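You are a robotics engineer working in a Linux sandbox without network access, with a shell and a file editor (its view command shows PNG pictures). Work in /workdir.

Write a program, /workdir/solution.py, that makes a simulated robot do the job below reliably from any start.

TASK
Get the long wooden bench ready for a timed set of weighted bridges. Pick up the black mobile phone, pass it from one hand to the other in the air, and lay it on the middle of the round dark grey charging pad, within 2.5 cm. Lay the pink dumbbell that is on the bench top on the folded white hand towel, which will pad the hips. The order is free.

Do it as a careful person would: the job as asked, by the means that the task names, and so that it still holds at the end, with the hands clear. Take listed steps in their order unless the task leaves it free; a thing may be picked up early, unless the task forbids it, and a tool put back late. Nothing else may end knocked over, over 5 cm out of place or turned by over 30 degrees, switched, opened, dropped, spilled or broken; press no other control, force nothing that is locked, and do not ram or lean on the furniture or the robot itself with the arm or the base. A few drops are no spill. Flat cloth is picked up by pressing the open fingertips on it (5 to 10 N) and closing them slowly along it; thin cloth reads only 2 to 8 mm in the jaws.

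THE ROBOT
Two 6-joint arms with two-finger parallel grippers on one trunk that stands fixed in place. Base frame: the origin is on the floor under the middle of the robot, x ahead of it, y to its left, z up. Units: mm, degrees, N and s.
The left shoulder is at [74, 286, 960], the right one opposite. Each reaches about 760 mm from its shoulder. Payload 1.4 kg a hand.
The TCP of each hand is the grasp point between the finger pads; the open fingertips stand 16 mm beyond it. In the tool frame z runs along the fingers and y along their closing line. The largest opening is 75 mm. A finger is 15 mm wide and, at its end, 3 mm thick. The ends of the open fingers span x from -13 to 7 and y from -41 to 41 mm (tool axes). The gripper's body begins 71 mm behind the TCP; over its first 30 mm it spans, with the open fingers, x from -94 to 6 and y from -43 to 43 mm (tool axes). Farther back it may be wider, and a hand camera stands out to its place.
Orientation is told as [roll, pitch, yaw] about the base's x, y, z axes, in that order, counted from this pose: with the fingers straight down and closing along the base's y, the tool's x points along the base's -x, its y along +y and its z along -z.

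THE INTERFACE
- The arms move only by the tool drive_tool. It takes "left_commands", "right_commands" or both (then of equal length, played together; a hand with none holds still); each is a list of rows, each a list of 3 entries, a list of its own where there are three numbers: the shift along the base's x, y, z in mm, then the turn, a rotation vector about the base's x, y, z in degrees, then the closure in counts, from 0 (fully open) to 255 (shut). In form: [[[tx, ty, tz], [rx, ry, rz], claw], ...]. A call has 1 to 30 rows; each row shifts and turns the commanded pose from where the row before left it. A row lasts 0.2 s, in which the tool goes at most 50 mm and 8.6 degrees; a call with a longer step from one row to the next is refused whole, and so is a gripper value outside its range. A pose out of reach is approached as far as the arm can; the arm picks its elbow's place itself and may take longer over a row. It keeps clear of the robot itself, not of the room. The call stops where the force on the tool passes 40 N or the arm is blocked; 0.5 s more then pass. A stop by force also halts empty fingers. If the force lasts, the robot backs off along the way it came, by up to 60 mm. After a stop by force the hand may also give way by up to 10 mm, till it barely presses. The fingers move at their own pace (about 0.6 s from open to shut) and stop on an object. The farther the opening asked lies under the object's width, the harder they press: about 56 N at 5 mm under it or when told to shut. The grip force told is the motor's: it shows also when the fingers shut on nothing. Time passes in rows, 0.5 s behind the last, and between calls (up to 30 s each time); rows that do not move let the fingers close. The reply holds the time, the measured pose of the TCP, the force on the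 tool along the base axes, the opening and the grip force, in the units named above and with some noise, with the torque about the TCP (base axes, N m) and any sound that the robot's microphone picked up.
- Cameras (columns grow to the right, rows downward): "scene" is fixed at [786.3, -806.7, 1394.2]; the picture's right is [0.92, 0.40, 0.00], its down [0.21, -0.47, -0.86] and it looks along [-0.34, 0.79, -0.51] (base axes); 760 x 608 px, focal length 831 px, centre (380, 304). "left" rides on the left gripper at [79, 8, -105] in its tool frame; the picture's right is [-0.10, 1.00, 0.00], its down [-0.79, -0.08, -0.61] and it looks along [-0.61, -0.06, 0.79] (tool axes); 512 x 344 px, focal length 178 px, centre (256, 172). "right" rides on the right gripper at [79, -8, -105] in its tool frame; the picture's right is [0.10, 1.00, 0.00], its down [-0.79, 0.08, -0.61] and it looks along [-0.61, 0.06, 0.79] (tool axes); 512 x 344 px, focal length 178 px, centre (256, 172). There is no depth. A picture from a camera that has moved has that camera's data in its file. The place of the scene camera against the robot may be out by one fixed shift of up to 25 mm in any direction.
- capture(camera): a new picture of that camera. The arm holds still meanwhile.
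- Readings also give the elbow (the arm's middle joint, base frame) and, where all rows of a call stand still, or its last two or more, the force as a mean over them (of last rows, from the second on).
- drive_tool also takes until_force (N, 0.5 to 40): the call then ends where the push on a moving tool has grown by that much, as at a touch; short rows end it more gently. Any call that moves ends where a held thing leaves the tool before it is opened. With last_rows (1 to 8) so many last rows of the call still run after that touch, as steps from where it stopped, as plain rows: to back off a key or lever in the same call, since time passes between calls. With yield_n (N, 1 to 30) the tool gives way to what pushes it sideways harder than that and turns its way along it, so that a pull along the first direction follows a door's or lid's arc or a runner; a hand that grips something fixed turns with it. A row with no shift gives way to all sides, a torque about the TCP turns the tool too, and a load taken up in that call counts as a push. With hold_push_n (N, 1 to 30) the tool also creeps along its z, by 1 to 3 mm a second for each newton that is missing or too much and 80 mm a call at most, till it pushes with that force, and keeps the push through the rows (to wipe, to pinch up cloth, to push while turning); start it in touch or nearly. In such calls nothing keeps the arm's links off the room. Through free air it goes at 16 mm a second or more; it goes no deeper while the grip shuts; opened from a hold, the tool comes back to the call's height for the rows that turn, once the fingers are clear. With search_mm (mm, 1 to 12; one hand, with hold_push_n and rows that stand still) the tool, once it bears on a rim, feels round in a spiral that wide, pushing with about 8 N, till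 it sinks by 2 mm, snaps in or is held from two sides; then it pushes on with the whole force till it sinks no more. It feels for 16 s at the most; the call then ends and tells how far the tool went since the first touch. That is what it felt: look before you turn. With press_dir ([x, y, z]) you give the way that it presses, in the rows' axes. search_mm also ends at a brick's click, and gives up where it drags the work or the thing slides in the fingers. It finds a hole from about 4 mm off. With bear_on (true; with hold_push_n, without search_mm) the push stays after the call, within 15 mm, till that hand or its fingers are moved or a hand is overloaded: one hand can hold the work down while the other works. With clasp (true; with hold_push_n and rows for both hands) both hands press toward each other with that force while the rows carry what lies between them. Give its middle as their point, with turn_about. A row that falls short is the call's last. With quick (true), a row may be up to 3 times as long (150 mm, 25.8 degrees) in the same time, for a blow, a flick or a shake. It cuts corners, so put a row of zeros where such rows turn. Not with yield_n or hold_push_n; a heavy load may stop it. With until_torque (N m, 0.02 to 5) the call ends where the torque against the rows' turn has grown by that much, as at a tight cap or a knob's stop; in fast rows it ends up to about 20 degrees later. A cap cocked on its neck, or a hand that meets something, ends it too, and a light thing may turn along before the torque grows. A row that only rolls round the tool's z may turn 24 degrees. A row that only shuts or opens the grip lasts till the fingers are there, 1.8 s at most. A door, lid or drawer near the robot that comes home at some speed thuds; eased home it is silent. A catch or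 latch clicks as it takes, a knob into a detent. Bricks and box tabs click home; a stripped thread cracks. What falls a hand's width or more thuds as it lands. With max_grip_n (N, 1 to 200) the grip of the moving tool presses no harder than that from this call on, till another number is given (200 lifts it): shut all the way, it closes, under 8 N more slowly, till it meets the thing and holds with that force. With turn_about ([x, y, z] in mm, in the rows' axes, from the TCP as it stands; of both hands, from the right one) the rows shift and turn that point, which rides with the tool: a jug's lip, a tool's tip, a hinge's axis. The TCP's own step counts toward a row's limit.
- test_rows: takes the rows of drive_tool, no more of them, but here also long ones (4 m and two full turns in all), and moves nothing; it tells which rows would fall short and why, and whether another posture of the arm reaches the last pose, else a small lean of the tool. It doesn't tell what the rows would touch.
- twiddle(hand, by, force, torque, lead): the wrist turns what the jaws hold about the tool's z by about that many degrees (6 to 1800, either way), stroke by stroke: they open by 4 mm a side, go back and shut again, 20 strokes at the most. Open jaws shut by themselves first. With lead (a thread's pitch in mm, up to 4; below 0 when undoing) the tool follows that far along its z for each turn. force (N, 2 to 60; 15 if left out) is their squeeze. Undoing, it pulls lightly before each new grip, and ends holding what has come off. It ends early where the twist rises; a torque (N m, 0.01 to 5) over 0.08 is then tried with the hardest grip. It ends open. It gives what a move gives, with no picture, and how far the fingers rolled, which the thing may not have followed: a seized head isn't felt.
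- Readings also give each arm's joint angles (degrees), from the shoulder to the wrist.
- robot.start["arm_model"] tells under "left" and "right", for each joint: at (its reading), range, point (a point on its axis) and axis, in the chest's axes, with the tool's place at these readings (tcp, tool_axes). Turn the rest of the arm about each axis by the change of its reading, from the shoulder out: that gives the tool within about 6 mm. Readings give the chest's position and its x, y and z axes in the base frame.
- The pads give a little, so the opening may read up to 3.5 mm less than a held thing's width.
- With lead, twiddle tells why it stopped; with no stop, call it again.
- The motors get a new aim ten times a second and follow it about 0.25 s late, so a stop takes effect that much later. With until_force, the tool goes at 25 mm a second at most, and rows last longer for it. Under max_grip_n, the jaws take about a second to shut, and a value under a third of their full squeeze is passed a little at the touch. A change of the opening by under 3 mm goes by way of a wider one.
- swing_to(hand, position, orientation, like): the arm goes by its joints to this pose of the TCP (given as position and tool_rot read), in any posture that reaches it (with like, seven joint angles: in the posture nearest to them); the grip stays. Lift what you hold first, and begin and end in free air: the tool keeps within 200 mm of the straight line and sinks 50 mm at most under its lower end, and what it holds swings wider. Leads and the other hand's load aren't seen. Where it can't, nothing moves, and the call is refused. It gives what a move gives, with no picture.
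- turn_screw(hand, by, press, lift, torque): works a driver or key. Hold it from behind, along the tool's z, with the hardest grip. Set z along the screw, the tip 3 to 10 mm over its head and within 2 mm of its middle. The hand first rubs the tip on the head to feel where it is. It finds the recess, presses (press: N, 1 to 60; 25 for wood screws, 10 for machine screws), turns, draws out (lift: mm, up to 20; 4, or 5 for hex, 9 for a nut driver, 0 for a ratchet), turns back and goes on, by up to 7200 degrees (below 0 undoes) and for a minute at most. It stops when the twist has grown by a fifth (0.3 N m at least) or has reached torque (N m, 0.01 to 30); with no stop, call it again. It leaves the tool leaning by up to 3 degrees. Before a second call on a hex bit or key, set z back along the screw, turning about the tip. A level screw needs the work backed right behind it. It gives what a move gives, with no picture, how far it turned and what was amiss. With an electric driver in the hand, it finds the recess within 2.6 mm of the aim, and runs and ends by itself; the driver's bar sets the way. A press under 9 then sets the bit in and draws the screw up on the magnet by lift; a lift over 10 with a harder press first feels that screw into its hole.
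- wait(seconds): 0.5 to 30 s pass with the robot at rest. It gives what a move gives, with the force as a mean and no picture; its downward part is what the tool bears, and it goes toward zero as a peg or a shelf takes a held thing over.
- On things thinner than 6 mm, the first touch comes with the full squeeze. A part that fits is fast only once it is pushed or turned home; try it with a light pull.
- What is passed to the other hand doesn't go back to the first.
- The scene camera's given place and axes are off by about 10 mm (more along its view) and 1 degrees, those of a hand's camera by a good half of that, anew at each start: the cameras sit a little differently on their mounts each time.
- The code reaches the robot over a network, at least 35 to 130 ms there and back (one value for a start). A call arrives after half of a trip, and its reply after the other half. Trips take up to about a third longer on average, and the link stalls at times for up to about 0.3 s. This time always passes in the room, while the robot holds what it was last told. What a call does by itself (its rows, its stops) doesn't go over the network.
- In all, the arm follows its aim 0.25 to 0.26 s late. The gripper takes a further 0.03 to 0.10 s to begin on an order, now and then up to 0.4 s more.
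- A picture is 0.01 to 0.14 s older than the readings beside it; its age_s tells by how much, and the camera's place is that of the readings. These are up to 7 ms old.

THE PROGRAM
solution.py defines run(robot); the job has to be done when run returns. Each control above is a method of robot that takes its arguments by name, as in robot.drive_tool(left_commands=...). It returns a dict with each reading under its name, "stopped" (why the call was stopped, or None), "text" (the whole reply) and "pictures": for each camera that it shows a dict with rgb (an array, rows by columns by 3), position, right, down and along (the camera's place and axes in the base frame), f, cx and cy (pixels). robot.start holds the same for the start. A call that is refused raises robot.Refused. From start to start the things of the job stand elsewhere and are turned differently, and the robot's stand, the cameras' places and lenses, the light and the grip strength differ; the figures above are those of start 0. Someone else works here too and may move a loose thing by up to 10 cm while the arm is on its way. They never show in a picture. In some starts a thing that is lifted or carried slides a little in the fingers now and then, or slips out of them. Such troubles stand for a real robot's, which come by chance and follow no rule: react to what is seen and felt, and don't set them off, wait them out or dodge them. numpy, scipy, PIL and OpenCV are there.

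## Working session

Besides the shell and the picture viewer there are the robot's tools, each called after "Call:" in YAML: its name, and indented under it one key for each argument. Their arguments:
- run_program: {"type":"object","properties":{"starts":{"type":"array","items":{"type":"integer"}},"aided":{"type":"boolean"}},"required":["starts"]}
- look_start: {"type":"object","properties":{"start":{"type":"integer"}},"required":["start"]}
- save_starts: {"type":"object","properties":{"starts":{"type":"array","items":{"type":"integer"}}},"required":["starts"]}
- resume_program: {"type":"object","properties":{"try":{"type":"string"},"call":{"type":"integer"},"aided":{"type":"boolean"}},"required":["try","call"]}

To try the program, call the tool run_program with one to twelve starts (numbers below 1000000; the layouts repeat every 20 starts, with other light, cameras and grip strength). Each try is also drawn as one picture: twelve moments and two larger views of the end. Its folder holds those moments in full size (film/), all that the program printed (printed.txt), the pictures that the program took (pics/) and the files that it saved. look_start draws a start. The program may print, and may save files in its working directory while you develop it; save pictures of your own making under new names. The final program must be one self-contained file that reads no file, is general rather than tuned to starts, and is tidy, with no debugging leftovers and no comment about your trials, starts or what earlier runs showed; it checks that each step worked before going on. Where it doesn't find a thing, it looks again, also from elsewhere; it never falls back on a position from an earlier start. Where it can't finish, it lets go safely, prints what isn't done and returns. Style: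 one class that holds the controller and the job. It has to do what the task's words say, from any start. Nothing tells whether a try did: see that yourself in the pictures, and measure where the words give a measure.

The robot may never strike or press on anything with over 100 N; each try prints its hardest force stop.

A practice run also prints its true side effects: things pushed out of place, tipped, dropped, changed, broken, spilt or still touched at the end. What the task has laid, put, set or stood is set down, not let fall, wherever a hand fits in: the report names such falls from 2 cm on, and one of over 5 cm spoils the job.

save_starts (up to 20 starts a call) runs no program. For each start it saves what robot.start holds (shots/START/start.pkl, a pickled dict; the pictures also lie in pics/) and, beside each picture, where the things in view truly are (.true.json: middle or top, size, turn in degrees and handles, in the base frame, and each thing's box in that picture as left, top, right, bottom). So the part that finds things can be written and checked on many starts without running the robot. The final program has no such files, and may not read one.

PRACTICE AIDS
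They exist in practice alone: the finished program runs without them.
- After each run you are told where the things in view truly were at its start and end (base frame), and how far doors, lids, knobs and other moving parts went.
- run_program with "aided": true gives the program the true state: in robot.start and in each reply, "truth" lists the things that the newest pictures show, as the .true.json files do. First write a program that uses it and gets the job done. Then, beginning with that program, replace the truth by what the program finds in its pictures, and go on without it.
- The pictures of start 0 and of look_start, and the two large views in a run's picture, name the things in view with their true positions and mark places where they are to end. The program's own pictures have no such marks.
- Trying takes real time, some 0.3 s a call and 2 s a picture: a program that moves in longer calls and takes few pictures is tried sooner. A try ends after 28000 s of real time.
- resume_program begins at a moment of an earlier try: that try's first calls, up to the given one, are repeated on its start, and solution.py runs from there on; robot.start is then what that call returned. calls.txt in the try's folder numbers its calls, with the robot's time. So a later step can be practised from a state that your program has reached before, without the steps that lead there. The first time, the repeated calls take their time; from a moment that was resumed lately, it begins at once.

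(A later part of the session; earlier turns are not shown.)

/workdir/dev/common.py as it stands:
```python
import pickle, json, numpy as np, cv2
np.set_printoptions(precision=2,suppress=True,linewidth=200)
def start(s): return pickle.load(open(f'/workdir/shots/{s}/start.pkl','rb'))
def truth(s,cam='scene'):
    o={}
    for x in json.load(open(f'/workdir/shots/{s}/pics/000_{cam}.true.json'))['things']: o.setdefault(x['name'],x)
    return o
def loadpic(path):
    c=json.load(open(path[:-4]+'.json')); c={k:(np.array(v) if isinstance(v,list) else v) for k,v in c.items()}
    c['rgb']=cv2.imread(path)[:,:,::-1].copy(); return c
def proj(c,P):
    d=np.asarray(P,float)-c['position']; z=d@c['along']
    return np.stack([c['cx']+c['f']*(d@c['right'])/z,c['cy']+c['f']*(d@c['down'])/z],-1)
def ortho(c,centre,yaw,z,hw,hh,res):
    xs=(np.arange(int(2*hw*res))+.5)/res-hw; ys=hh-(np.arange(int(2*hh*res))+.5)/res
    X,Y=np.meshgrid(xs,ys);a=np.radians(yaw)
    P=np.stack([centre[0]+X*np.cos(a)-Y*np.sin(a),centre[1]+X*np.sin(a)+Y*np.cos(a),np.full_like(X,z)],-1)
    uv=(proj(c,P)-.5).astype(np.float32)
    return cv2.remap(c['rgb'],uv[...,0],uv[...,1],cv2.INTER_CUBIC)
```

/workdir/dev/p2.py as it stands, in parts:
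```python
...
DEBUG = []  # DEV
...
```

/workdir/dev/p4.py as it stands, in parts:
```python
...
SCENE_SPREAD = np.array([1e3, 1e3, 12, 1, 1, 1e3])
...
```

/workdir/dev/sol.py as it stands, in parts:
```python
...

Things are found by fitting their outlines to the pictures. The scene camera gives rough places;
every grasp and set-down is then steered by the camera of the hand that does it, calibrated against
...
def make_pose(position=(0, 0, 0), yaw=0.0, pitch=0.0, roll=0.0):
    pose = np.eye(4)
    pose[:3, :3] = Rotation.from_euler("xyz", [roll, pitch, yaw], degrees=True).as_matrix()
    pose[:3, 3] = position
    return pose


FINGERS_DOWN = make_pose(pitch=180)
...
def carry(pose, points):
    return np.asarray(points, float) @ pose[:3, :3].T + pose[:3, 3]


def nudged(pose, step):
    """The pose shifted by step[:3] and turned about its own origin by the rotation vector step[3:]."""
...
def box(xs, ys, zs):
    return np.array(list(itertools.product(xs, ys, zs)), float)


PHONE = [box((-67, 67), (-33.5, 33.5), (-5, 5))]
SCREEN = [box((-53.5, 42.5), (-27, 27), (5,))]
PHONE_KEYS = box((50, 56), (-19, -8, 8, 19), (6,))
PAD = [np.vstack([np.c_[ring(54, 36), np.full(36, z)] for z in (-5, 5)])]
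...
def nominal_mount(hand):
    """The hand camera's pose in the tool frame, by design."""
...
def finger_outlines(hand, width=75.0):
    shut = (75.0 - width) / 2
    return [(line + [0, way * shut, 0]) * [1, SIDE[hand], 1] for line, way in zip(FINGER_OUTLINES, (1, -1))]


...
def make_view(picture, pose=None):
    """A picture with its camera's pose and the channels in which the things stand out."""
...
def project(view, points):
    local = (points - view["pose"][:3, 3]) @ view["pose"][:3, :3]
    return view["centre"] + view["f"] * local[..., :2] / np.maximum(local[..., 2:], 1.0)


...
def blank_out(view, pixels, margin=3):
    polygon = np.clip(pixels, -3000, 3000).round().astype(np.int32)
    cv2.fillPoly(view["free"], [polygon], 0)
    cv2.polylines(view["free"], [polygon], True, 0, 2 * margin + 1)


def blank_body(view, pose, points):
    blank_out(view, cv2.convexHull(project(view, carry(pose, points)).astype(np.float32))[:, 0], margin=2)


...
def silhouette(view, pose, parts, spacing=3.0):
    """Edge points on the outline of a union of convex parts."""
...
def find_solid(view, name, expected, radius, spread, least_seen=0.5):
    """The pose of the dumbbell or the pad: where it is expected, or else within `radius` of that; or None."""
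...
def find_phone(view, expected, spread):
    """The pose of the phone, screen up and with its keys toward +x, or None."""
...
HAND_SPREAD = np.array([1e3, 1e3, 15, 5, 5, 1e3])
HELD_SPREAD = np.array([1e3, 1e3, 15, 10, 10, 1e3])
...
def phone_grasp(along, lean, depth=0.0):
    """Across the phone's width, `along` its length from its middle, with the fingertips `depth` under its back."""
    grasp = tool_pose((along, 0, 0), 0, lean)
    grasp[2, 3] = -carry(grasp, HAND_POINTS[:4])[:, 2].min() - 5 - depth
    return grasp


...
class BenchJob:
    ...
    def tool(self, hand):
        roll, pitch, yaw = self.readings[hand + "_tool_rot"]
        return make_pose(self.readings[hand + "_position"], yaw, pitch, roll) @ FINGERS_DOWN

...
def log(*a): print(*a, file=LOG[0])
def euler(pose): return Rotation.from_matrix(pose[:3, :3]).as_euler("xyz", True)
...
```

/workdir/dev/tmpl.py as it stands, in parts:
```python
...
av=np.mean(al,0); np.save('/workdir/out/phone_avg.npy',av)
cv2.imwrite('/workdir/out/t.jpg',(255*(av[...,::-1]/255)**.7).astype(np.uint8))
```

View /workdir/runs/007_start0/film.png

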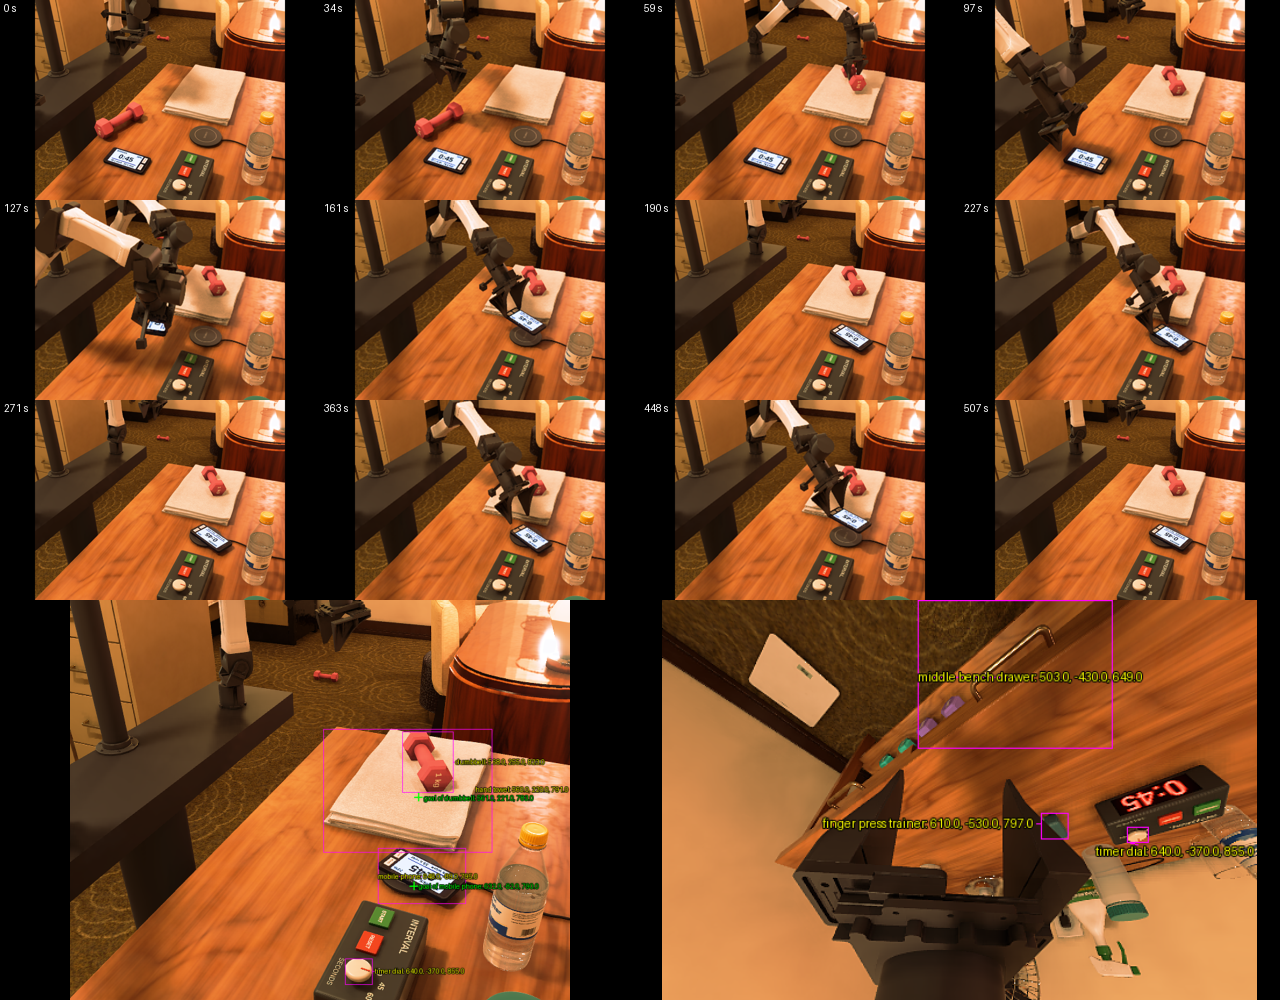

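```bash
cd /workdir/runs/007_start0; wc log.txt; grep -v "^  " log.txt | cut -c1-200
```

```text
  366  8089 38864 log.txt
mount left 0.92 [ 0.3  0.5  1.4 -0.2  0.7  0.2]
mount right 0.88 [  4.    2.8 -10.7   0.1   0.2  -0.2]
found {'phone': array([ 432.5, -256.7,  785. ,   -0.6]), 'dumbbell': array([ 314.3, -102.7,  810. ,   68.7]), 'pad': array([627.6, -38.2, 785. ,  20.2]), 'towel': array([550., 296., 795.,   2.])}
found {'phone': array([ 432.4, -256.7,  785. ,   -0.6]), 'dumbbell': array([ 314.3, -102.7,  810. ,   68.8]), 'pad': array([627.7, -38.4, 785. ,  16.8]), 'towel': array([550., 296., 795.,   2.])}
plan dumbbell 0.8 left [ -0.  -0.   0.   0. -20.   0.]
mount left 0.97 [ 0.3  0.9  1.5 -0.2  0.6  0.4]
seen l dumbbell [ 331.7 -142.   813.     0.6    1.9   71.2] tool in it [ 91.4  29.8 129.4   0.8 -18.4 177.7] (0.99, 1.0)
plan dumbbell 1.1 left [ -0.  -0.   0.   0. -30.   0.]
mount left 0.98 [ 0.3  1.   1.5 -0.2  0.6  0.5]
seen l dumbbell [ 331.9 -140.3  813.9   -1.2   -2.5 -108.9] tool in it [-49.5  -3.1 124.2   1.4 -27.5  -1.8] (0.96, 1.0)
seen l dumbbell [ 329.5 -142.3  812.8   -1.2   -1.9 -109.2] tool in it [-24.7   0.1  75.5   1.2 -28.   -0.2] (0.94, 0.85)
seen l dumbbell [ 329.9 -140.9  813.6   -0.9   -1.5 -109.1] tool in it [  1.9  -2.6  49.1   0.6 -27.9  -0.2] (0.96, 0.68)
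found {'phone': array([ 449.8, -296. ,  785. ,   -0.6]), 'dumbbell': array([576.7, 278.1, 830. , 119.4]), 'pad': array([645.1, -77.7, 785. ,  13.5]), 'towel': array([566., 256., 795.,   2.])}
found {'phone': array([ 449.8, -296. ,  785. ,   -0.6]), 'dumbbell': array([576.6, 278.1, 830. , 119.4]), 'pad': array([645.1, -77.6, 785. ,   5.2]), 'towel': array([566., 256., 795.,   2.])}
plan phone 2.5 right [-50.    0.   12.8   0.  -32.    0. ]
mount right 0.97 [  4.    2.8 -10.7   0.1   0.1  -0.2]
seen r phone [ 441.4 -284.7  793.1    1.7    0.1   -3.2] tool in it [-80.1 -13.4  82.4  -2.1 -31.9   3.6] 
plan phone 1.7 right [-50.    0.   12.8   0.  -32.    0. ]
mount right 0.97 [  4.    2.9 -10.7   0.2   0.1  -0.2]
seen r phone [ 439.8 -283.9  792.5    1.9    0.2   -3.4] tool in it [-86.9   1.5  83.1  -2.  -32.2   1.6] 
seen r phone [ 441.  -284.5  790.     1.9    0.    -3.4] tool in it [-63.9   0.4  54.3   0.4 -31.6  -0.2] 
seen r phone [ 442.  -284.5  789.2    1.8   -0.3   -3.4] tool in it [-49.7  -0.3  30.9  -0.2 -31.6   0.2] 
seen r phone [ 442.1 -284.2  787.9    1.8   -0.6   -3.5] tool in it [-49.1  -1.1  13.2  -0.2 -31.8  -0.2] 
seen r phone [ 429.8 -284.9  844.8    1.5    2.3   -3.1] tool in it [-49.7   0.4  13.1  -0.1 -31.8  -0.4] 
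meeting 0.3 [ 490.  -158.4  860. ] 96.00000000000001 [-54.    0.    8.7   0.  -48.    0. ]
seen r phone [ 497.3 -164.4  867.1    0.1   -0.7   95.2] tool in it [-48.5   0.2  12.7   0.3 -32.3  -0.6] 
gap 36.16586884591184
seen l phone [ 496.6 -166.   871.9    0.2   -2.9  -80.1] tool in it [-94.1   8.5  91.7  -0.2 -44.8  -3.6] 
seen l phone [ 497.8 -166.2  873.3   -0.4   -1.1  -81. ] tool in it [-68.3  -3.1  39.1   0.6 -49.3   0.5] 
seen l phone [ 497.8 -163.2  872.4    0.4   -0.6   98.5] tool in it [  64.7    1.1   45.9   -0.1  -49.5 -179.5] 
seen l phone [ 497.3 -160.8  872.7    0.3   -0.4   98.5] tool in it [ 51.2  -0.9  25.    0.1 -47.8 180. ] 
seen l phone [ 498.9 -151.9  873.7   -0.    -0.2  100.3] tool in it [ 46.9   1.7   2.9  -0.9 -47.3 179. ] 
seen l phone [ 498.9 -152.2  873.3   -0.1   -0.2   99.6] tool in it [  54.3    1.3    8.6    0.   -47.9 -179.4] 
seen l phone [ 498.7 -151.7  872.7    0.3   -0.2   99.4] tool in it [ 52.6  -0.4  12.5   0.8 -48.4 179.4] 
seen l phone [ 498.4 -150.3  871.8    0.2   -0.3   99.3] tool in it [ 51.    0.1  12.4   0.4 -48.4 179.6] 
seen l phone [591.3 -49.1 854.4  -0.3  -2.4 161. ] tool in it [  56.7    1.    12.8    0.6  -48.6 -179.9] 
seen l pad [639.1 -87.5 786.9  -1.8   1.8 -26.1] tool in it [-117.8    3.    79.1    3.5  -48.2    5. ] (0.95, 1.0)
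seen l phone [611.6 -77.2 891.4  -2.7   0.2 -23.3] tool in it [-67.3  -1.2  12.8   0.7 -48.6   0.2] 
seen l pad [638.5 -85.3 785.6  -2.2   1.8 -27.9] tool in it [-98.3 -15.7 115.3  -0.3 -50.3   5.5] (0.99, 1.0)
seen l phone [615.9 -71.1 847.5   1.7  -2.7 156.8] tool in it [  54.5    0.8   12.6    0.4  -48.7 -179.8] 
seen l pad [638.7 -84.9 786.9  -1.8   1.7 -26.8] tool in it [-82.5  -4.   73.4   0.5 -47.7   3.6] (0.99, 1.0)
seen l phone [637.  -84.3 828.1   1.9  -1.7 156.2] tool in it [  51.2    0.4   12.2    0.4  -48.7 -179.8] 
seen l pad [637.6 -84.2 787.6  -1.9   2.3 -20.4] tool in it [-53.4   0.9  52.2   0.6 -49.2  -3.4] (0.95, 0.88)
found {'phone': array([655. , -76.2, 795. , 154.7]), 'dumbbell': array([568.3, 289.3, 830. , 119.4]), 'towel': array([558., 288., 795.,   0.])}
found {'phone': array([655. , -76.2, 795. , 154.8]), 'dumbbell': array([568.3, 289.5, 830. , 119.4]), 'towel': array([558., 288., 795.,   0.])}
found {'phone': array([655. , -76.2, 795. , 154.8]), 'dumbbell': array([568.2, 289.4, 830. , 119.4]), 'towel': array([558., 288., 795.,   0.])}
found {'pad': array([641.8, -81.8, 785. , -21.8])}
plan phone 2.1 left [-54.    0.   11.7   0.  -48.    0. ]
seen l phone [649.2 -92.  800.3   2.3   0.  156. ] tool in it [ 97.  -14.   88.3   3.8 -47.6 175.8] 
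plan phone 3.0 left [-54.    0.   11.7   0.  -48.    0. ]
seen l phone [648.4 -93.8 799.8   2.1   0.1 156.1] tool in it [ 91.2  -1.3  86.3   3.  -48.3 177.7] 
seen l phone [650.3 -91.4 800.2   2.2   0.5 156.3] tool in it [ 65.6   3.8  52.    0.2 -47.9 179.8] 
seen l phone [650.1 -91.  801.1   2.    0.5 156.2] tool in it [  65.4   -0.1   48.8   -0.4  -47.8 -179.5] 
seen l phone [648.1 -89.6 798.8   1.9   0.5 156.1] tool in it [ 49.7   0.9  30.4   0.2 -48.3 179.7] 
seen l phone [648.6 -90.1 801.8   2.1   0.7 156.4] tool in it [ 54.1  -0.5  27.2   0.  -47.8 179.7] 
seen l phone [644.3 -88.8 800.1   2.6   0.8 156.3] tool in it [ 48.9   0.   14.    0.9 -47.8 179.3] 
seen l phone [642.  -88.  800.1   2.    0.6 156. ] tool in it [  51.9   -0.5   10.4   -1.   -48.6 -178.8] 
seen l phone [626.1 -77.7 824.1   1.   -4.9 155.1] tool in it [  51.7    0.4   10.3   -1.3  -48.4 -177.6] 
seen l phone [601.1 -77.7 876.3   0.9   0.4 144.8] tool in it [  54.5    0.8   10.5   -1.1  -48.4 -177.3] 
seen l pad [639.  -86.7 787.8  -1.3   1.8 -14.4] tool in it [-93.3  15.9  96.2   0.2 -50.  -19.1] (0.93, 1.0)
seen l phone [628.2 -77.9 856.4   1.6  -1.1 152.3] tool in it [  53.4    0.2   10.4   -1.2  -48.5 -177.8] 
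seen l pad [636.2 -86.9 787.3  -1.1   2.1 -14. ] tool in it [-64.5  18.1  78.6  -1.3 -49.2 -11.4] (0.98, 1.0)
seen l phone [635.4 -83.4 828.5   1.7  -2.1 151.6] tool in it [  50.5    0.6   10.2   -1.1  -48.6 -177.6] 
seen l pad [637.8 -85.2 787.9  -1.1   2.1  -9.4] tool in it [-52.   16.5  51.1  -1.1 -48.1 -16.6] (0.94, 0.95)
found {'phone': array([649.3, -94.9, 795. , 149.7]), 'dumbbell': array([562.5, 273.6, 830. , 119.4]), 'towel': array([554., 272., 795.,   0.])}
found {'phone': array([649.3, -94.9, 795. , 149.7]), 'dumbbell': array([562.5, 273.5, 830. , 119.3]), 'towel': array([554., 272., 795.,   0.])}
found {'phone': array([649.3, -94.9, 795. , 149.7]), 'dumbbell': array([562.5, 273.5, 830. , 119.4]), 'towel': array([554., 272., 795.,   0.])}
found {'pad': array([638. , -80.4, 785. , -26.8])}
plan phone 2.6 left [-54.    0.   11.7   0.  -48.    0. ]
seen l phone [648.9 -95.6 800.4   2.1   0.3 151. ] tool in it [ 94.1   0.6  88.4   3.8 -47.6 175.7] 
plan phone 2.7 left [-54.    0.   11.7   0.  -48.    0. ]
seen l phone [648.5 -97.1 799.7   2.2   0.3 150.8] tool in it [ 94.7   0.9  86.1   3.4 -47.4 177.6] 
seen l phone [650.3 -94.1 799.7   2.4   0.4 150.9] tool in it [ 65.2   4.   51.4  -0.  -48.  179.9] 
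seen l phone [650.6 -94.  801.    2.    0.8 150.9] tool in it [  65.1    0.    49.7   -0.9  -47.7 -179.3] 
seen l phone [647.6 -94.6 800.9   2.    0.7 150.8] tool in it [ 52.4  -2.2  26.9   0.2 -47.7 179.9] 
seen l phone [648.1 -94.7 801.6   2.1   0.8 150.6] tool in it [  55.     0.4   29.7    0.1  -47.9 -179.9] 
seen l phone [643.6 -91.1 800.1   2.    0.9 151.2] tool in it [ 48.7   1.2  13.6  -0.1 -48.  179.5] 
seen l phone [639.2 -88.7 801.    1.9   0.6 150.2] tool in it [  47.2    0.5    9.8   -0.4  -49.  -178.9] 
seen l phone [641.5 -88.7 800.8   1.9   0.8 150.7] tool in it [ 60.9   0.2   6.4   0.4 -46.4 179.3] 
seen l phone [634.1 -84.  839.1   1.8  -2.3 149.5] tool in it [  61.1    0.9    7.     0.4  -46.8 -179.9] 
seen l phone [600.4 -64.1 875.4  -0.4  -0.2 156.3] tool in it [ 64.8   0.9   7.3   0.4 -46.8 179.9] 
seen l pad [641.3 -90.7 787.   -2.1   1.7 -27.2] tool in it [-115.9   -3.3   92.5    4.1  -48.3    0.6] (0.98, 1.0)
seen l phone [632.5 -83.9 854.5   2.7  -1.4 151.3] tool in it [ 66.5   0.5   7.5   0.6 -46.6 179.3] 
seen l pad [639.5 -87.3 787.   -1.6   1.8 -24.7] tool in it [-76.3   2.6  74.3  -0.8 -46.9  -3.7] (0.97, 1.0)
seen l phone [636.3 -81.6 828.    1.2  -2.6 155.1] tool in it [ 60.9   0.9   7.    0.4 -46.9 179.9] 
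seen l pad [638.3 -88.5 787.9  -1.1   2.   -9.9] tool in it [-63.5  20.6  48.1   0.9 -45.9 -15.5] (0.92, 0.97)
found {'phone': array([649.2, -98.7, 795. , 149.8]), 'dumbbell': array([562.1, 272.7, 830. , 119.4]), 'pad': array([631.3, -84.4, 785. , -19. ]), 'towel': array([550., 248., 795.,   2.])}
plan phone 6.7 left [-54.   0.  12.   0. -45.   0.]
seen l phone [648.6 -99.2 800.5   2.3   0.1 150.9] tool in it [ 96.9  -0.4  90.5   2.7 -44.8 176.9] 
plan phone 5.7 left [-54.    0.   11.7   0.  -48.    0. ]
seen l phone [648.6 -99.6 801.    2.    0.4 151. ] tool in it [ 92.4   3.   79.4   3.4 -47.1 177. ] 
seen l phone [650.8 -96.9 800.2   2.1   0.6 151.1] tool in it [ 64.9   3.8  53.4   0.2 -48.2 179.8] 
seen l phone [650.9 -96.9 799.7   2.    0.6 151.1] tool in it [  64.8    0.    53.2   -0.6  -48.1 -179.4] 
seen l phone [647.9 -94.7 800.4   1.9   0.6 151.3] tool in it [  51.7    0.6   26.7   -0.5  -47.5 -179.6] 
seen l phone [640.9 -91.3 801.    1.9   0.7 150.2] tool in it [  44.9    1.    10.1    0.1  -48.3 -179.1] 
seen l phone [646.8 -93.9 800.5   2.1   0.9 151. ] tool in it [ 59.4  -0.6  16.    0.3 -48.  178.9] 
seen l phone [643.2 -91.8 800.6   2.    0.8 150. ] tool in it [  49.     0.9   10.4   -0.6  -48.3 -178.6] 
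seen l phone [632.3 -82.8 821.    1.5  -4.2 150.5] tool in it [  49.1    1.    10.4   -0.6  -48.2 -179. ] 
seen l phone [589.6 -67.4 869.6  -0.7  -0.5 159.8] tool in it [  49.9    1.1   10.5   -0.4  -48.3 -178.5] 
seen l pad [641.3 -90.2 787.1  -2.1   1.5 -22. ] tool in it [-108.6   -4.2   90.5    3.7  -49.3    0.2] (0.97, 1.0)
seen l phone [629.5 -83.3 849.8   2.1  -1.9 157.1] tool in it [  50.7    0.5   10.6   -0.6  -48.3 -179.4] 
seen l pad [639.1 -86.5 787.7  -2.2   1.7 -18.5] tool in it [-62.5   1.   72.5  -0.3 -47.9  -4. ] (0.96, 1.0)
seen l phone [640.5 -84.1 830.2   1.9  -1.6 160.2] tool in it [  49.4    0.8   10.4   -0.5  -48.3 -178.9] 
seen l pad [637.9 -88.5 787.8  -1.8   1.3 -19.4] tool in it [-49.4   3.3  53.2  -0.6 -48.    0.8] (0.91, 1.0)
found {'phone': array([645.7, -97.3, 795. , 155.7]), 'dumbbell': array([561.3, 272.3, 830. , 119.3]), 'pad': array([631.3, -85.2, 785. ,  -1.4]), 'towel': array([550., 248., 795.,   2.])}
plan phone 2.9 left [-54.    0.   11.7   0.  -48.    0. ]
seen l phone [645.6 -97.8 799.2   2.1   0.1 156.9] tool in it [ 98.6   1.7  89.1   2.8 -47.8 176.6] 
plan phone 3.0 left [-54.    0.   11.7   0.  -48.    0. ]
seen l phone [645.8 -98.1 799.    2.    0.1 156.9] tool in it [ 93.1   2.5  86.9   3.1 -47.9 177.6] 
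seen l phone [647.9 -94.8 800.4   2.1   0.5 157.1] tool in it [ 66.4   4.4  49.1   0.5 -47.7 179.6] 
seen l phone [647.4 -95.1 801.3   2.    0.5 156.8] tool in it [  66.6   -0.5   47.9   -0.   -47.5 -179.7] 
seen l phone [646.7 -94.  800.2   2.2   0.6 157. ] tool in it [ 52.3   0.5  30.3   0.4 -48.1 179.6] 
seen l phone [640.7 -90.8 800.3   2.    0.8 156.6] tool in it [  46.5    0.3   10.3   -0.1  -48.3 -179.6] 
seen l phone [637.2 -89.8 800.7   2.    0.5 156.7] tool in it [  49.3   -0.8    9.9   -0.2  -48.6 -179.7] 
seen l phone [639.3 -91.  800.3   1.9   0.6 156.6] tool in it [  55.6   -1.2   13.6   -0.4  -48.1 -179.7] 
seen l phone [635.  -87.  840.3   1.5  -1.6 155.8] tool in it [  55.7    0.6   13.7   -0.3  -48.4 -178.9] 
seen l phone [588.6 -69.8 877.6  -0.7   0.  159.9] tool in it [  54.6    0.9   13.6   -0.5  -48.6 -178.2] 
seen l pad [641.4 -90.3 787.4  -1.7   2.4   1.6] tool in it [-107.6   38.2  100.5    4.2  -50.2  -23.4] (0.97, 1.0)
seen l phone [630.1 -83.4 851.7   2.6  -1.9 156.5] tool in it [  54.1    0.4   13.5   -0.6  -48.7 -178.7] 
seen l pad [638.4 -86.3 787.6  -0.9   2.5  -1.4] tool in it [-61.5  21.9  77.1  -1.8 -48.8 -19.9] (0.95, 1.0)
seen l phone [643.5 -84.3 829.8   1.8  -1.9 160. ] tool in it [  56.2    1.4   13.8   -0.2  -48.6 -178.4] 
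seen l pad [637.9 -88.5 787.6  -1.2   2.1   0.4] tool in it [-49.   21.4  56.6  -0.1 -48.2 -18.8] (0.94, 1.0)
found {'phone': array([646.7, -93.1, 795. , 160.4]), 'dumbbell': array([561.3, 271.8, 830. , 119.3]), 'towel': array([550., 248., 795.,   2.])}
found {'phone': array([646.7, -93.1, 795. , 160.4]), 'dumbbell': array([561.3, 271.9, 830. , 119.4]), 'towel': array([550., 248., 795.,   2.])}
found {'phone': array([646.7, -93.1, 795. , 160.3]), 'dumbbell': array([561.3, 271.9, 830. , 119.4]), 'towel': array([550., 248., 795.,   2.])}
found {'pad': array([641.8, -83.3, 785. , -27.7])}
## Done.
```

```bash
cd /workdir/runs/007_start0; awk '/^gap/{f=1} f{print} /^plan phone 2.1/{exit}' log.txt | cut -c1-170
```

```text
gap 36.16586884591184
  119.7 l [ 244. -572.  -41.  -10.  -27. -132.] at [487.7 -67.4 958.8] [  0. -48. -84.] F [-6.  4. -0.] w 75.1 0.0 
seen l phone [ 496.6 -166.   871.9    0.2   -2.9  -80.1] tool in it [-94.1   8.5  91.7  -0.2 -44.8  -3.6] 
  122.0 l [ -3. -31. -42.  -3.  -0.   4.] at [ 485.  -101.8  922. ] [  0. -51. -81.] F [0. 0. 2.] w 75.1 0.1 
  122.9 l [-0.  3. -5.  0. -0.  1.] at [484.3 -99.  911.6] [  0. -50. -80.] F [ 7. -4.  2.] w 75.1 0.1 
  123.7 l [ 0.  0.  6. -0. -0. -0.] at [483.7 -98.2 910.6] [ -0. -50. -80.] F [ 9. -6.  1.] w 75.1 0.1 
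  124.6 l [ 1. -0.  7. -1. -0. -0.] at [484.3 -98.4 911.1] [ -0. -50. -80.] F [ 0. -0. -2.] w 75.1 0.0 
seen l phone [ 497.8 -166.2  873.3   -0.4   -1.1  -81. ] tool in it [-68.3  -3.1  39.1   0.6 -49.3   0.5] 
  125.8 l [ 3. -2. 10.  1.  1. -1.] at [ 489.3 -101.2  938.8] [  1. -51. -81.] F [-7.  5. -2.] w 75.1 0.1 
  126.8 l [ -2.   1. -18.   1.   1.  -1.] at [486.8 -99.7 920.1] [ -1. -49. -81.] F [0. 0. 1.] w 75.1 0.0 
  127.6 l [ 1. -0.  1. -0.  0.  0.] at [487.5 -98.9 917.4] [ -1. -49. -80.] F [-10.   6.  -2.] w 75.1 0.1 
  128.4 l [ 0. -1.  3. -0. -0.  0.] at [487.6 -99.8 918.9] [ -1. -49. -81.] F [-8.  6. -2.] w 75.1 0.1 
seen l phone [ 497.8 -163.2  872.4    0.4   -0.6   98.5] tool in it [  64.7    1.1   45.9   -0.1  -49.5 -179.5] 
  129.9 l [  2. -10. -20.   1.   0.  -0.] at [ 490.4 -109.   901.4] [ -1. -48. -81.] F [-2.  1.  0.] w 75.1 0.0 
  130.7 l [-0. -1. -3.  0. -0.  0.] at [ 490.8 -110.9  900.9] [ -0. -48. -81.] F [-3.  2.  0.] w 75.1 0.1 
  131.6 l [-1.  1. -2.  0.  0.  0.] at [ 490.7 -110.2  898. ] [ -0. -47. -81.] F [-5.  4. -1.] w 75.1 0.1 
seen l phone [ 497.3 -160.8  872.7    0.3   -0.4   98.5] tool in it [ 51.2  -0.9  25.    0.1 -47.8 180. ] 
  133.2 l [ -1.   3. -16.  -0.   0.  -0.] at [ 488.2 -107.2  879. ] [ -1. -47. -81.] F [-7.  3.  2.] w 75.1 0.0 
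  134.1 l [ 1. -0.  3. -1. -1. -0.] at [ 489.2 -108.3  877.3] [ -0. -47. -81.] F [ 3. -2.  1.] w 75.1 0.0 
  134.9 l [ 0.  1.  4. -0. -0. -0.] at [ 489.7 -108.1  877.4] [ -0. -48. -81.] F [ 3. -2. -2.] w 75.1 0.1 
  135.7 l [-0.  1.  4. -0. -0.  0.] at [ 488.8 -106.1  876.7] [ -1. -47. -81.] F [ 4. -3. -1.] w 75.1 0.0 
seen l phone [ 498.9 -151.9  873.7   -0.    -0.2  100.3] tool in it [ 46.9   1.7   2.9  -0.9 -47.3 179. ] 
  136.9 l [ 0.  7.  6. -1. -1.  2.] at [ 488.6 -100.6  885.3] [  0. -48. -80.] F [10. -7. -0.] w 75.1 0.0 
  137.8 l [ 1.  2. -3.  0.  0.  1.] at [488.6 -98.9 882. ] [  0. -48. -80.] F [-1.  1. -1.] w 75.1 0.1 
seen l phone [ 498.9 -152.2  873.3   -0.1   -0.2   99.6] tool in it [  54.3    1.3    8.6    0.   -47.9 -179.4] 
  138.9 l [ 1. -0.  0. -0.  0. -1.] at [490.  -98.8 885. ] [  0. -48. -80.] F [-3.  2. -0.] w 75.1 0.1 
  139.7 l [-0. -0. -3. -0.  0. -1.] at [490.4 -98.2 885.3] [  1. -48. -81.] F [ 0. -0.  0.] w 75.1 0.1 
  140.5 l [-1. -1. -3.  0.  0. -0.] at [490.1 -98.2 884.9] [  1. -48. -81.] F [-1.  1.  0.] w 75.1 0.1 
  141.4 l [-0. -1. -3.  0.  0. -0.] at [490.6 -99.8 885.3] [  0. -48. -81.] F [-6.  4.  0.] w 75.1 0.0 
seen l phone [ 498.7 -151.7  872.7    0.3   -0.2   99.4] tool in it [ 52.6  -0.4  12.5   0.8 -48.4 179.4] 
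  143.4 l [0. 0. 0. 0. 0. 0.] at [ 490.8 -100.6  885.2] [  0. -48. -81.] F [-1. -1.  2.] w 66.4 55.9 
  144.7 r [0. 0. 0. 0. 0. 0.] at [ 503.5 -210.9  880.8] [  0. -33.  95.] F [-4.  0. -1.] w 75.2 0.1 
  146.9 r [  2. -16.  55.   0.   0.   0.] at [ 504.9 -224.8  938.1] [  0. -33.  95.] F [-8.  0. -3.] w 75.2 0.0 
seen l phone [ 498.4 -150.3  871.8    0.2   -0.3   99.3] tool in it [ 51.    0.1  12.4   0.4 -48.4 179.6] 
  152.4 r [-264. -276.   47.   -7.   16. -143.] at [ 244.8 -501.3  983.5] [  0. -11. -48.] F [ 4. -3.  3.] w 75.2 0.1 
  155.9 l [55. 62. -1. -0. -0. 63.] at [537.9 -31.8 869.5] [  1. -46. -19.] F [-5.  4. -0.] w 66.4 55.5 
seen l phone [591.3 -49.1 854.4  -0.3  -2.4 161. ] tool in it [  56.7    1.    12.8    0.6  -48.6 -179.9] 
seen l pad [639.1 -87.5 786.9  -1.8   1.8 -26.1] tool in it [-117.8    3.    79.1    3.5  -48.2    5. ] (0.95, 1.0)
  157.5 l [ 0.  0. 18.  0.  0.  0.] at [536.4 -30.7 875.9] [  2. -45. -20.] F [-1.  2. -2.] w 66.4 56.2 
  158.5 l [ 13. -15.  12.  -3.  -1.  -5.] at [549.6 -51.1 904.4] [ -3. -48. -20.] F [-6.  4. -2.] w 66.4 55.6 
seen l phone [611.6 -77.2 891.4  -2.7   0.2 -23.3] tool in it [-67.3  -1.2  12.8   0.7 -48.6   0.2] 
seen l pad [638.5 -85.3 785.6  -2.2   1.8 -27.9] tool in it [-98.3 -15.7 115.3  -0.3 -50.3   5.5] (0.99, 1.0)
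  160.8 l [ 17.  -1. -38.   1.   1.  -0.] at [566.3 -50.2 862.7] [ -2. -46. -21.] F [-6.  4. -2.] w 66.4 55.4 
seen l phone [615.9 -71.1 847.5   1.7  -2.7 156.8] tool in it [  54.5    0.8   12.6    0.4  -48.7 -179.8] 
seen l pad [638.7 -84.9 786.9  -1.8   1.7 -26.8] tool in it [-82.5  -4.   73.4   0.5 -47.7   3.6] (0.99, 1.0)
  162.9 l [ 24. -13. -20.  -0.  -1.  -0.] at [590.5 -63.8 841.8] [ -2. -47. -22.] F [-12.   9.  -0.] w 66.4 55.9 
seen l phone [637.  -84.3 828.1   1.9  -1.7 156.2] tool in it [  51.2    0.4   12.2    0.4  -48.7 -179.8] 
seen l pad [637.6 -84.2 787.6  -1.9   2.3 -20.4] tool in it [-53.4   0.9  52.2   0.6 -49.2  -3.4] (0.95, 0.88)
  165.0 l [  1.   0. -21.   0.   1.   0.] at [590.9 -63.5 822. ] [ -2. -46. -22.] F [-4.  2. -1.] w 66.4 55.8 
  165.8 l [ 0.  0. -3.  0.  0.  0.] at [591.4 -63.7 819.8] [ -2. -46. -22.] F [-4.  3. -0.] w 66.4 55.3 
  166.7 l [ 0.  0. -3.  0.  0.  0.] at [592.8 -64.6 820.1] [ -3. -47. -21.] F [-3.  1.  1.] w 66.4 55.6 
  167.5 l [ 0.  0. -3.  0.  0.  0.] at [593.1 -64.9 816.7] [ -3. -47. -21.] F [-0.  0.  0.] w 66.4 55.9 
  168.3 l [ 0.  0. -3.  0.  0.  0.] at [593.6 -65.  815.6] [ -3. -47. -21.] F [-7.  5.  1.] w 66.4 56.1 
  169.1 l [ 0.  0. -3.  0.  0.  0.] at [595.4 -65.5 815.2] [ -3. -48. -21.] F [ 1. -1.  1.] w 66.4 56.0 
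  170.3 l [0. 0. 0. 0. 0. 0.] at [596.9 -66.1 816.3] [ -3. -48. -21.] F [-3.  2.  1.] w 75.4 0.1 
  172.8 l [ 0.  0. 64.  0.  0.  0.] at [599.2 -66.8 869.8] [ -3. -48. -21.] F [-3.  2. -2.] w 75.4 0.1 
  173.8 l [ 0.  0. 20.  0.  0.  0.] at [598.3 -65.8 885.8] [ -3. -48. -21.] F [-8.  7. -3.] w 75.4 0.1 
  178.8 l [-358.  566.   99.   -6.   35.   70.] at [244.9 500.9 996.9] [  0. -11.  48.] F [ 2.  1. -0.] w 75.4 0.0 
found {'phone': array([655. , -76.2, 795. , 154.7]), 'dumbbell': array([568.3, 289.3, 830. , 119.4]), 'towel': array([558., 288., 795.,   0.])}
  188.0 l [-118.   50.  -12.   -1.    1.   27.] at [126.8 549.6 986.2] [ -0. -10.  75.] F [ 1. -1. -0.] w 75.4 0.0 
  189.8 r [-116.  -51.    2.    1.    0.  -27.] at [ 126.7 -552.6  986. ] [  0. -10. -75.] F [ 2. -3.  1.] w 75.2 0.0 
found {'phone': array([655. , -76.2, 795. , 154.8]), 'dumbbell': array([568.3, 289.5, 830. , 119.4]), 'towel': array([558., 288., 795.,   0.])}
  198.6 l [ 175. -185.   -1.    0.   -0.  -60.] at [301.7 366.  986.6] [ -0. -10.  15.] F [2. 2. 2.] w 75.4 0.1 
  201.4 r [175. 188.  -1.   0.   0.  60.] at [ 300.7 -363.6  982.9] [  0. -10. -15.] F [ 3. -1.  1.] w 75.2 0.2 
found {'phone': array([655. , -76.2, 795. , 154.8]), 'dumbbell': array([568.2, 289.4, 830. , 119.4]), 'towel': array([558., 288., 795.,   0.])}
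  208.2 r [ -60. -137.    2.   -0.   -0.  -33.] at [ 240.9 -498.   985.9] [ -0. -10. -48.] F [-3.  4. -3.] w 75.2 0.0 
  210.8 l [  29. -255.   -1.    0.   -0.  -50.] at [329.4 110.9 985.1] [ -0. -10. -35.] F [-2.  3. -1.] w 75.4 0.1 
found {'pad': array([641.8, -81.8, 785. , -21.8])}
plan phone 2.1 left [-54.    0.   11.7   0.  -48.    0. ]
```

```bash
cd /workdir/runs/007_start0; ls pics | grep png | tr '\n' ' '; cat pics/010_left.json 2>/dev/null | head -c 600; echo; python3 -c "
import json
for t in json.load(open('/workdir/shots/0/pics/000_scene.true.json'))['things']:
    if t['name'] in ('charging pad','mobile phone','hand towel','dumbbell'): print(t)
"; head -c 600 calls.txt
```

```text
000_left.png 000_right.png 000_scene.png 003_scene.png 006_left.png 009_left.png 012_left.png 015_left.png 040_scene.png 041_scene.png 044_right.png 046_right.png 050_right.png 053_right.png 057_right.png 060_right.png 064_right.png 067_left.png 072_left.png 078_left.png 082_left.png 088_left.png 091_left.png 097_left.png 101_left.png 105_left.png 108_left.png 111_left.png 113_left.png 125_scene.png 129_scene.png 133_scene.png 136_left.png 139_left.png 141_left.png 144_left.png 149_left.png 152_left.png 157_left.png 162_left.png 165_left.png 168_left.png 172_left.png 175_left.png 177_left.png 189_scene.png 192_scene.png 195_scene.png 198_left.png 200_left.png 203_left.png 206_left.png 209_left.png 214_left.png 219_left.png 222_left.png 226_left.png 231_left.png 234_left.png 237_left.png 240_left.png 243_left.png 253_scene.png 255_left.png 257_left.png 260_left.png 263_left.png 265_left.png 269_left.png 274_left.png 278_left.png 281_left.png 284_left.png 288_left.png 290_left.png 302_scene.png 304_left.png 306_left.png 309_left.png 315_left.png 318_left.png 321_left.png 324_left.png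 329_left.png 332_left.png 335_left.png 339_left.png 341_left.png 351_scene.png 354_scene.png 357_scene.png 360_left.png 
{'name': 'mobile phone', 'centre': [443.0, -282.0, 785.0], 'size': [134.0, 67.0, 10.0], 'yaw': 0.0, 'tilt': 0, 'foot_top_z': [780.0, 790.0], 'box': [208, 448, 353, 531]}
{'name': 'charging pad', 'top': [630.0, -80.0, 790.0], 'size': [90.0, 90.0], 'yaw': 0.0}
{'name': 'dumbbell', 'centre': [335.0, -137.0, 810.0], 'size': [178.0, 69.0, 60.0], 'yaw': -110.0, 'tilt': 0, 'foot_top_z': [780.0, 840.0], 'box': [180, 309, 331, 424]}
{'name': 'hand towel', 'centre': [560.0, 220.0, 791.0], 'corners': [[684.0, 431.0, 789.0], [436.0, 436.0, 796.0], [434.0, 4.0, 783.0], [683.0, 8.0, 783.0]], 'top_z': 808.0, 'box': [385, 196, 641, 383]}
{'name': 'charging pad', 'centre': [630.0, -80.0, 785.0], 'size': [108.0, 108.0, 10.0], 'yaw': 0.0, 'tilt': 0, 'foot_top_z': [780.0, 790.0], 'box': [469, 382, 568, 447]}
1 11.3 s drive_tool
2 11.4 s capture
3 27.5 s drive_tool
4 27.6 s capture
5 34.4 s drive_tool
6 34.5 s capture
7 37.2 s drive_tool
8 38.0 s drive_tool
9 38.1 s capture
10 39.9 s drive_tool
11 40.0 s capture
12 42.1 s drive_tool
13 42.9 s drive_tool
14 44.3 s drive_tool
15 47.0 s drive_tool
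16 48.6 s drive_tool
17 54.1 s drive_tool
18 55.7 s drive_tool
19 56.7 s drive_tool
20 57.7 s drive_tool
21 58.6 s drive_tool
22 59.4 s drive_tool
23 60.2 s drive_tool
24 61.0 s drive_tool
25 61.9 s drive_tool
26 62.7 s drive_tool
27 63.5 s drive_tool
28 64.9 s drive_tool
29 67.4 s drive_tool
30 71.8 s drive
```

```bash
cd /workdir/dev; cat > replay.py <<'E'
import sys,glob,re
from common import *
from sol import *
def cam_pose(p): return make_view(p)['pose']
class Run:
    def __init__(s,folder):
        s.f=folder if folder.startswith('/') else glob.glob(f'/workdir/runs/{folder}*')[0]
        s.mount={};s.given={}
        for l in open(s.f+'/log.txt'):
            m=re.match(r'mount (\w+) [\d.]+ \[(.*)\]',l)
            if m: s.mount[m[1]]=nudged(nominal_mount(m[1]),np.array(m[2].split(),float))
    def pic(s,n): 
        f=glob.glob(f'{s.f}/pics/{n:03d}_*.png')[0]; return loadpic(f),f.split('_')[-1][:-4]
    def view(s,n,width=75,given=None):
        p,hand=s.pic(n)
        if hand=='scene': return make_view(p),p,None
        if hand not in s.given:
            st=start(int(s.f.split('start')[-1])); r,pi,y=st[hand+'_tool_rot']
            s.given[hand]=np.linalg.inv(make_pose(st[hand+'_position'],y,pi,r)@FINGERS_DOWN)@cam_pose(st['pictures'][hand])
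        tool=cam_pose(p)@np.linalg.inv(s.given[hand])
        view=make_view(p,tool@s.mount[hand])
        for line in finger_outlines(hand,width): blank_out(view,project(view,carry(tool,line)),margin=1)
        blank_body(view,tool,box((-94,7),(-62,62),(-58,-80)))
        return view,p,tool
def overlay(view,p,items,sc=3,crop=None,label=''):
    im=cv2.resize(p['rgb'][:,:,::-1],None,fx=sc,fy=sc,interpolation=cv2.INTER_CUBIC)
    allp=[]
    for pose,parts,col in items:
        if pose is None: continue
        pts=silhouette(view,pose,parts,3.0)[0] if isinstance(parts,list) else parts
        px=project(view,carry(pose,pts))*sc; allp.append(px)
        for u,v in px: cv2.circle(im,(int(u),int(v)),1,col,-1)
    if crop:
        c=np.vstack(allp).mean(0) if allp else np.array(im.shape[1::-1])/2
        x0=int(np.clip(c[0]-crop[0]/2,0,im.shape[1]-crop[0]));y0=int(np.clip(c[1]-crop[1]/2,0,im.shape[0]-crop[1]));im=im[y0:y0+crop[1],x0:x0+crop[0]].copy()
    cv2.putText(im,label,(4,16),0,.55,(0,255,0),1)
    return im
def sheet(ims,cols,out='/workdir/out/t.jpg'):
    while len(ims)%cols: ims.append(np.zeros_like(ims[0]))
    cv2.imwrite(out,np.vstack([np.hstack(ims[k:k+cols]) for k in range(0,len(ims),cols)]),[1,92])
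E
cat > t1.py <<'E'
from replay import *
R=Run('007');ims=[]
for n in (67,72,78,82,88,97):
    v,p,tool=R.view(n);ph=find_phone(v,make_pose((497,-160,872),98),HELD_SPREAD)
    print(n,ph[:3,3],euler(ph),tool[:3,3])
    ims.append(overlay(v,p,[(ph,SCREEN,(0,0,255)),(ph,PHONE,(0,255,0)),(ph,PHONE_KEYS,(255,0,0))],4,(700,260),str(n)))
for n in (105,113):
    v,p,tool=R.view(n,66);ph=find_phone(v,tool@np.linalg.inv(phone_grasp(-54,48)),HELD_SPREAD);blank_body(v,ph,PHONE[0])
    pad=find_solid(v,'pad',make_pose((638,-85,786)),170,HAND_SPREAD);print(pad[:3,3])
    ims.append(overlay(v,p,[(pad,PAD,(0,255,0))],4,(700,260),str(n)))
sheet(ims,2)
E
python3 t1.py
```

```text
67 [ 496.  -164.2  871.6] [ 0.4 -0.8 98.5] [487.5 -66.6 958.6]
72 [ 497.7 -165.4  872.8] [ -0.4  -1.2 -81.1] [484.1 -97.5 910.4]
78 [ 498.1 -162.2  871.7] [ 0.4 -0.5 98.4] [488.  -98.8 918.2]
82 [ 496.9 -159.6  871.3] [ 0.3 -0.4 98.5] [ 490.5 -109.1  896.5]
88 [ 498.3 -151.   872.9] [ -0.   -0.1 100.1] [ 488.3 -105.1  875.9]
97 [ 498.7 -151.8  871.9] [ 0.1 -0.1 99.2] [490.5 -99.1 884.6]
[639.2 -88.4 786.1]
[637.2 -84.1 787.3]
```

View /workdir/out/t.jpg

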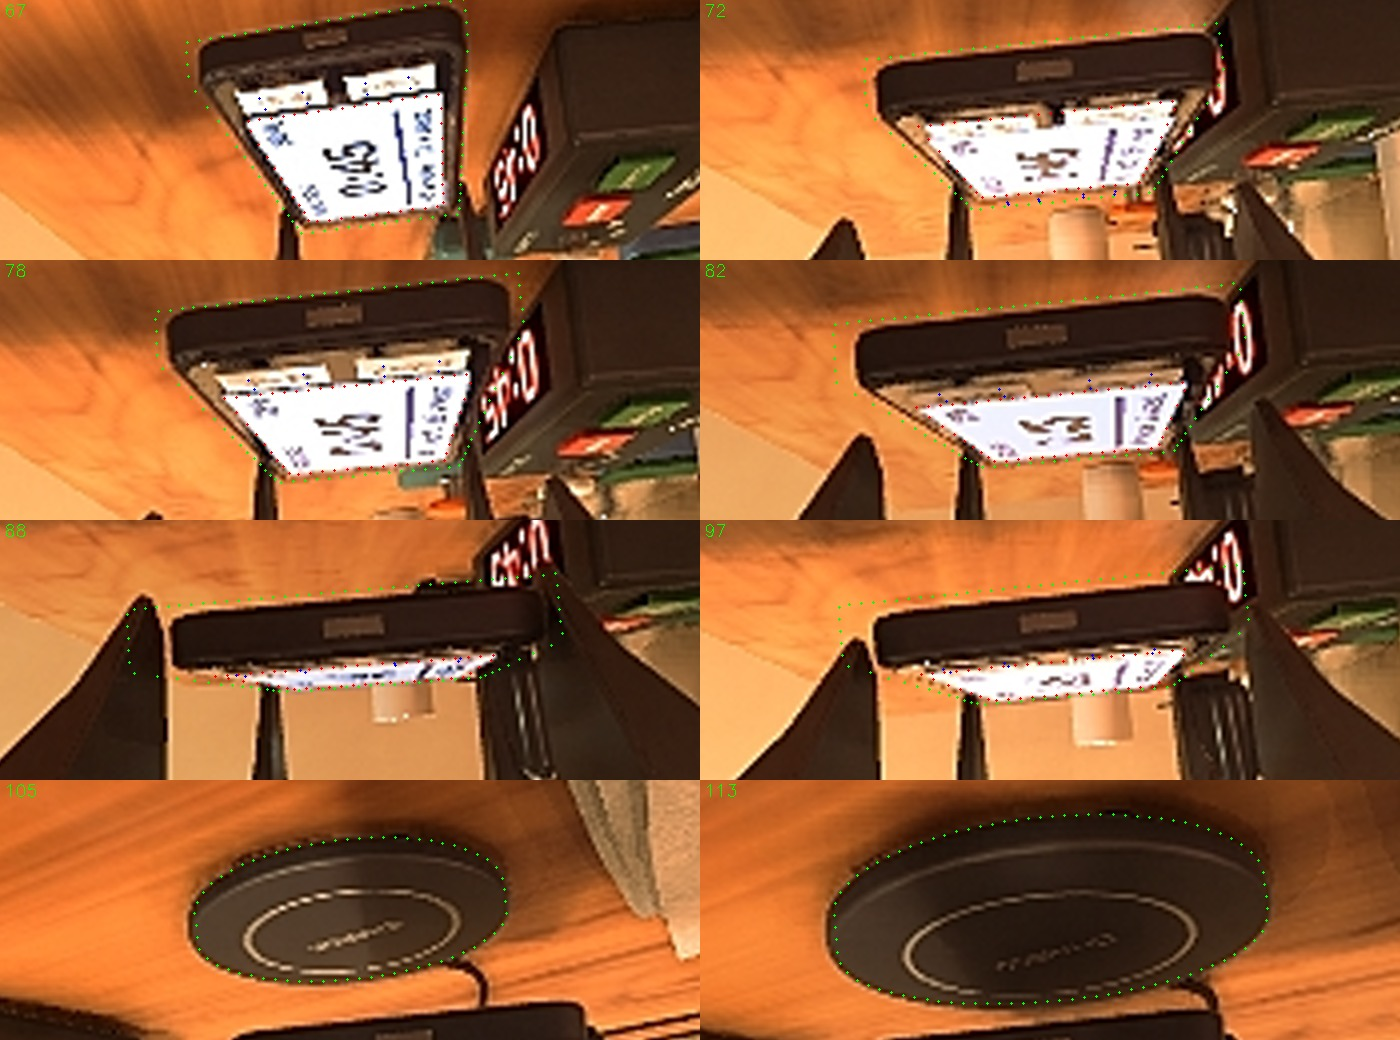

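```bash
cd /workdir/dev; cat > t1.py <<'E'
from replay import *
R=Run('007');ims=[]
v,p,_=R.view(40);pad0=find_solid(v,'pad',make_pose((450,80,785)),600,SCENE_SPREAD);print(pad0[:3,3],DEBUG[-4:])
ims.append(overlay(v,p,[(pad0,PAD,(0,255,0))],4,(600,400),'40'))
for n in (125,189,253,302,351):
    v,p,tool=R.view(n);ph=find_phone(v,make_pose((450,80,790)),SCENE_SPREAD);blank_body(v,ph,PHONE[0])
    DEBUG.clear();pad=find_solid(v,'pad',pad0,600,SCENE_SPREAD,0.35);print(n,ph[:3,3],None if pad is None else pad[:3,3],DEBUG)
    ims.append(overlay(v,p,[(pad if pad is not None else pad0,PAD,(0,255,0)),(ph,PHONE,(0,0,255))],4,(600,400),str(n)))
sheet(ims,3)
E
python3 t1.py
```

```text
[631.9 -58.8 801.3] [('pad', 0.28, 1.0, False, array([469.,  96., 788.])), ('pad', 0.88, 1.0, True, array([632., -59., 801.])), ('pad', 0.34, 1.0, False, array([ 450., -242.,  780.])), ('pad', 0.34, 1.0, False, array([ 403., -253.,  767.]))]
125 [653.6 -88.7 827. ] [631.7 -58.9 801.6] [('pad', 1.0, 0.36, True, array([632., -59., 802.]))]
189 [654.  -93.2 828.4] [631.1 -58.4 801.4] [('pad', 1.0, 0.36, True, array([631., -58., 801.]))]
253 [654.5 -96.8 828.9] [633.3 -60.3 801.4] [('pad', 1.0, 0.38, True, array([633., -60., 801.]))]
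302 [651.1 -91.7 826.2] [633.5 -60.5 801.3] [('pad', 1.0, 0.37, True, array([633., -61., 801.]))]
351 [652.1 -87.  826. ] None [('pad', 1.0, 0.33, False, array([634., -60., 801.])), ('pad', 1.0, 0.31, False, array([634., -61., 802.])), ('pad', 0.26, 1.0, False, array([ 636., -228.,  810.])), ('pad', 0.21, 0.58, False, array([675., -71., 802.]))]
```

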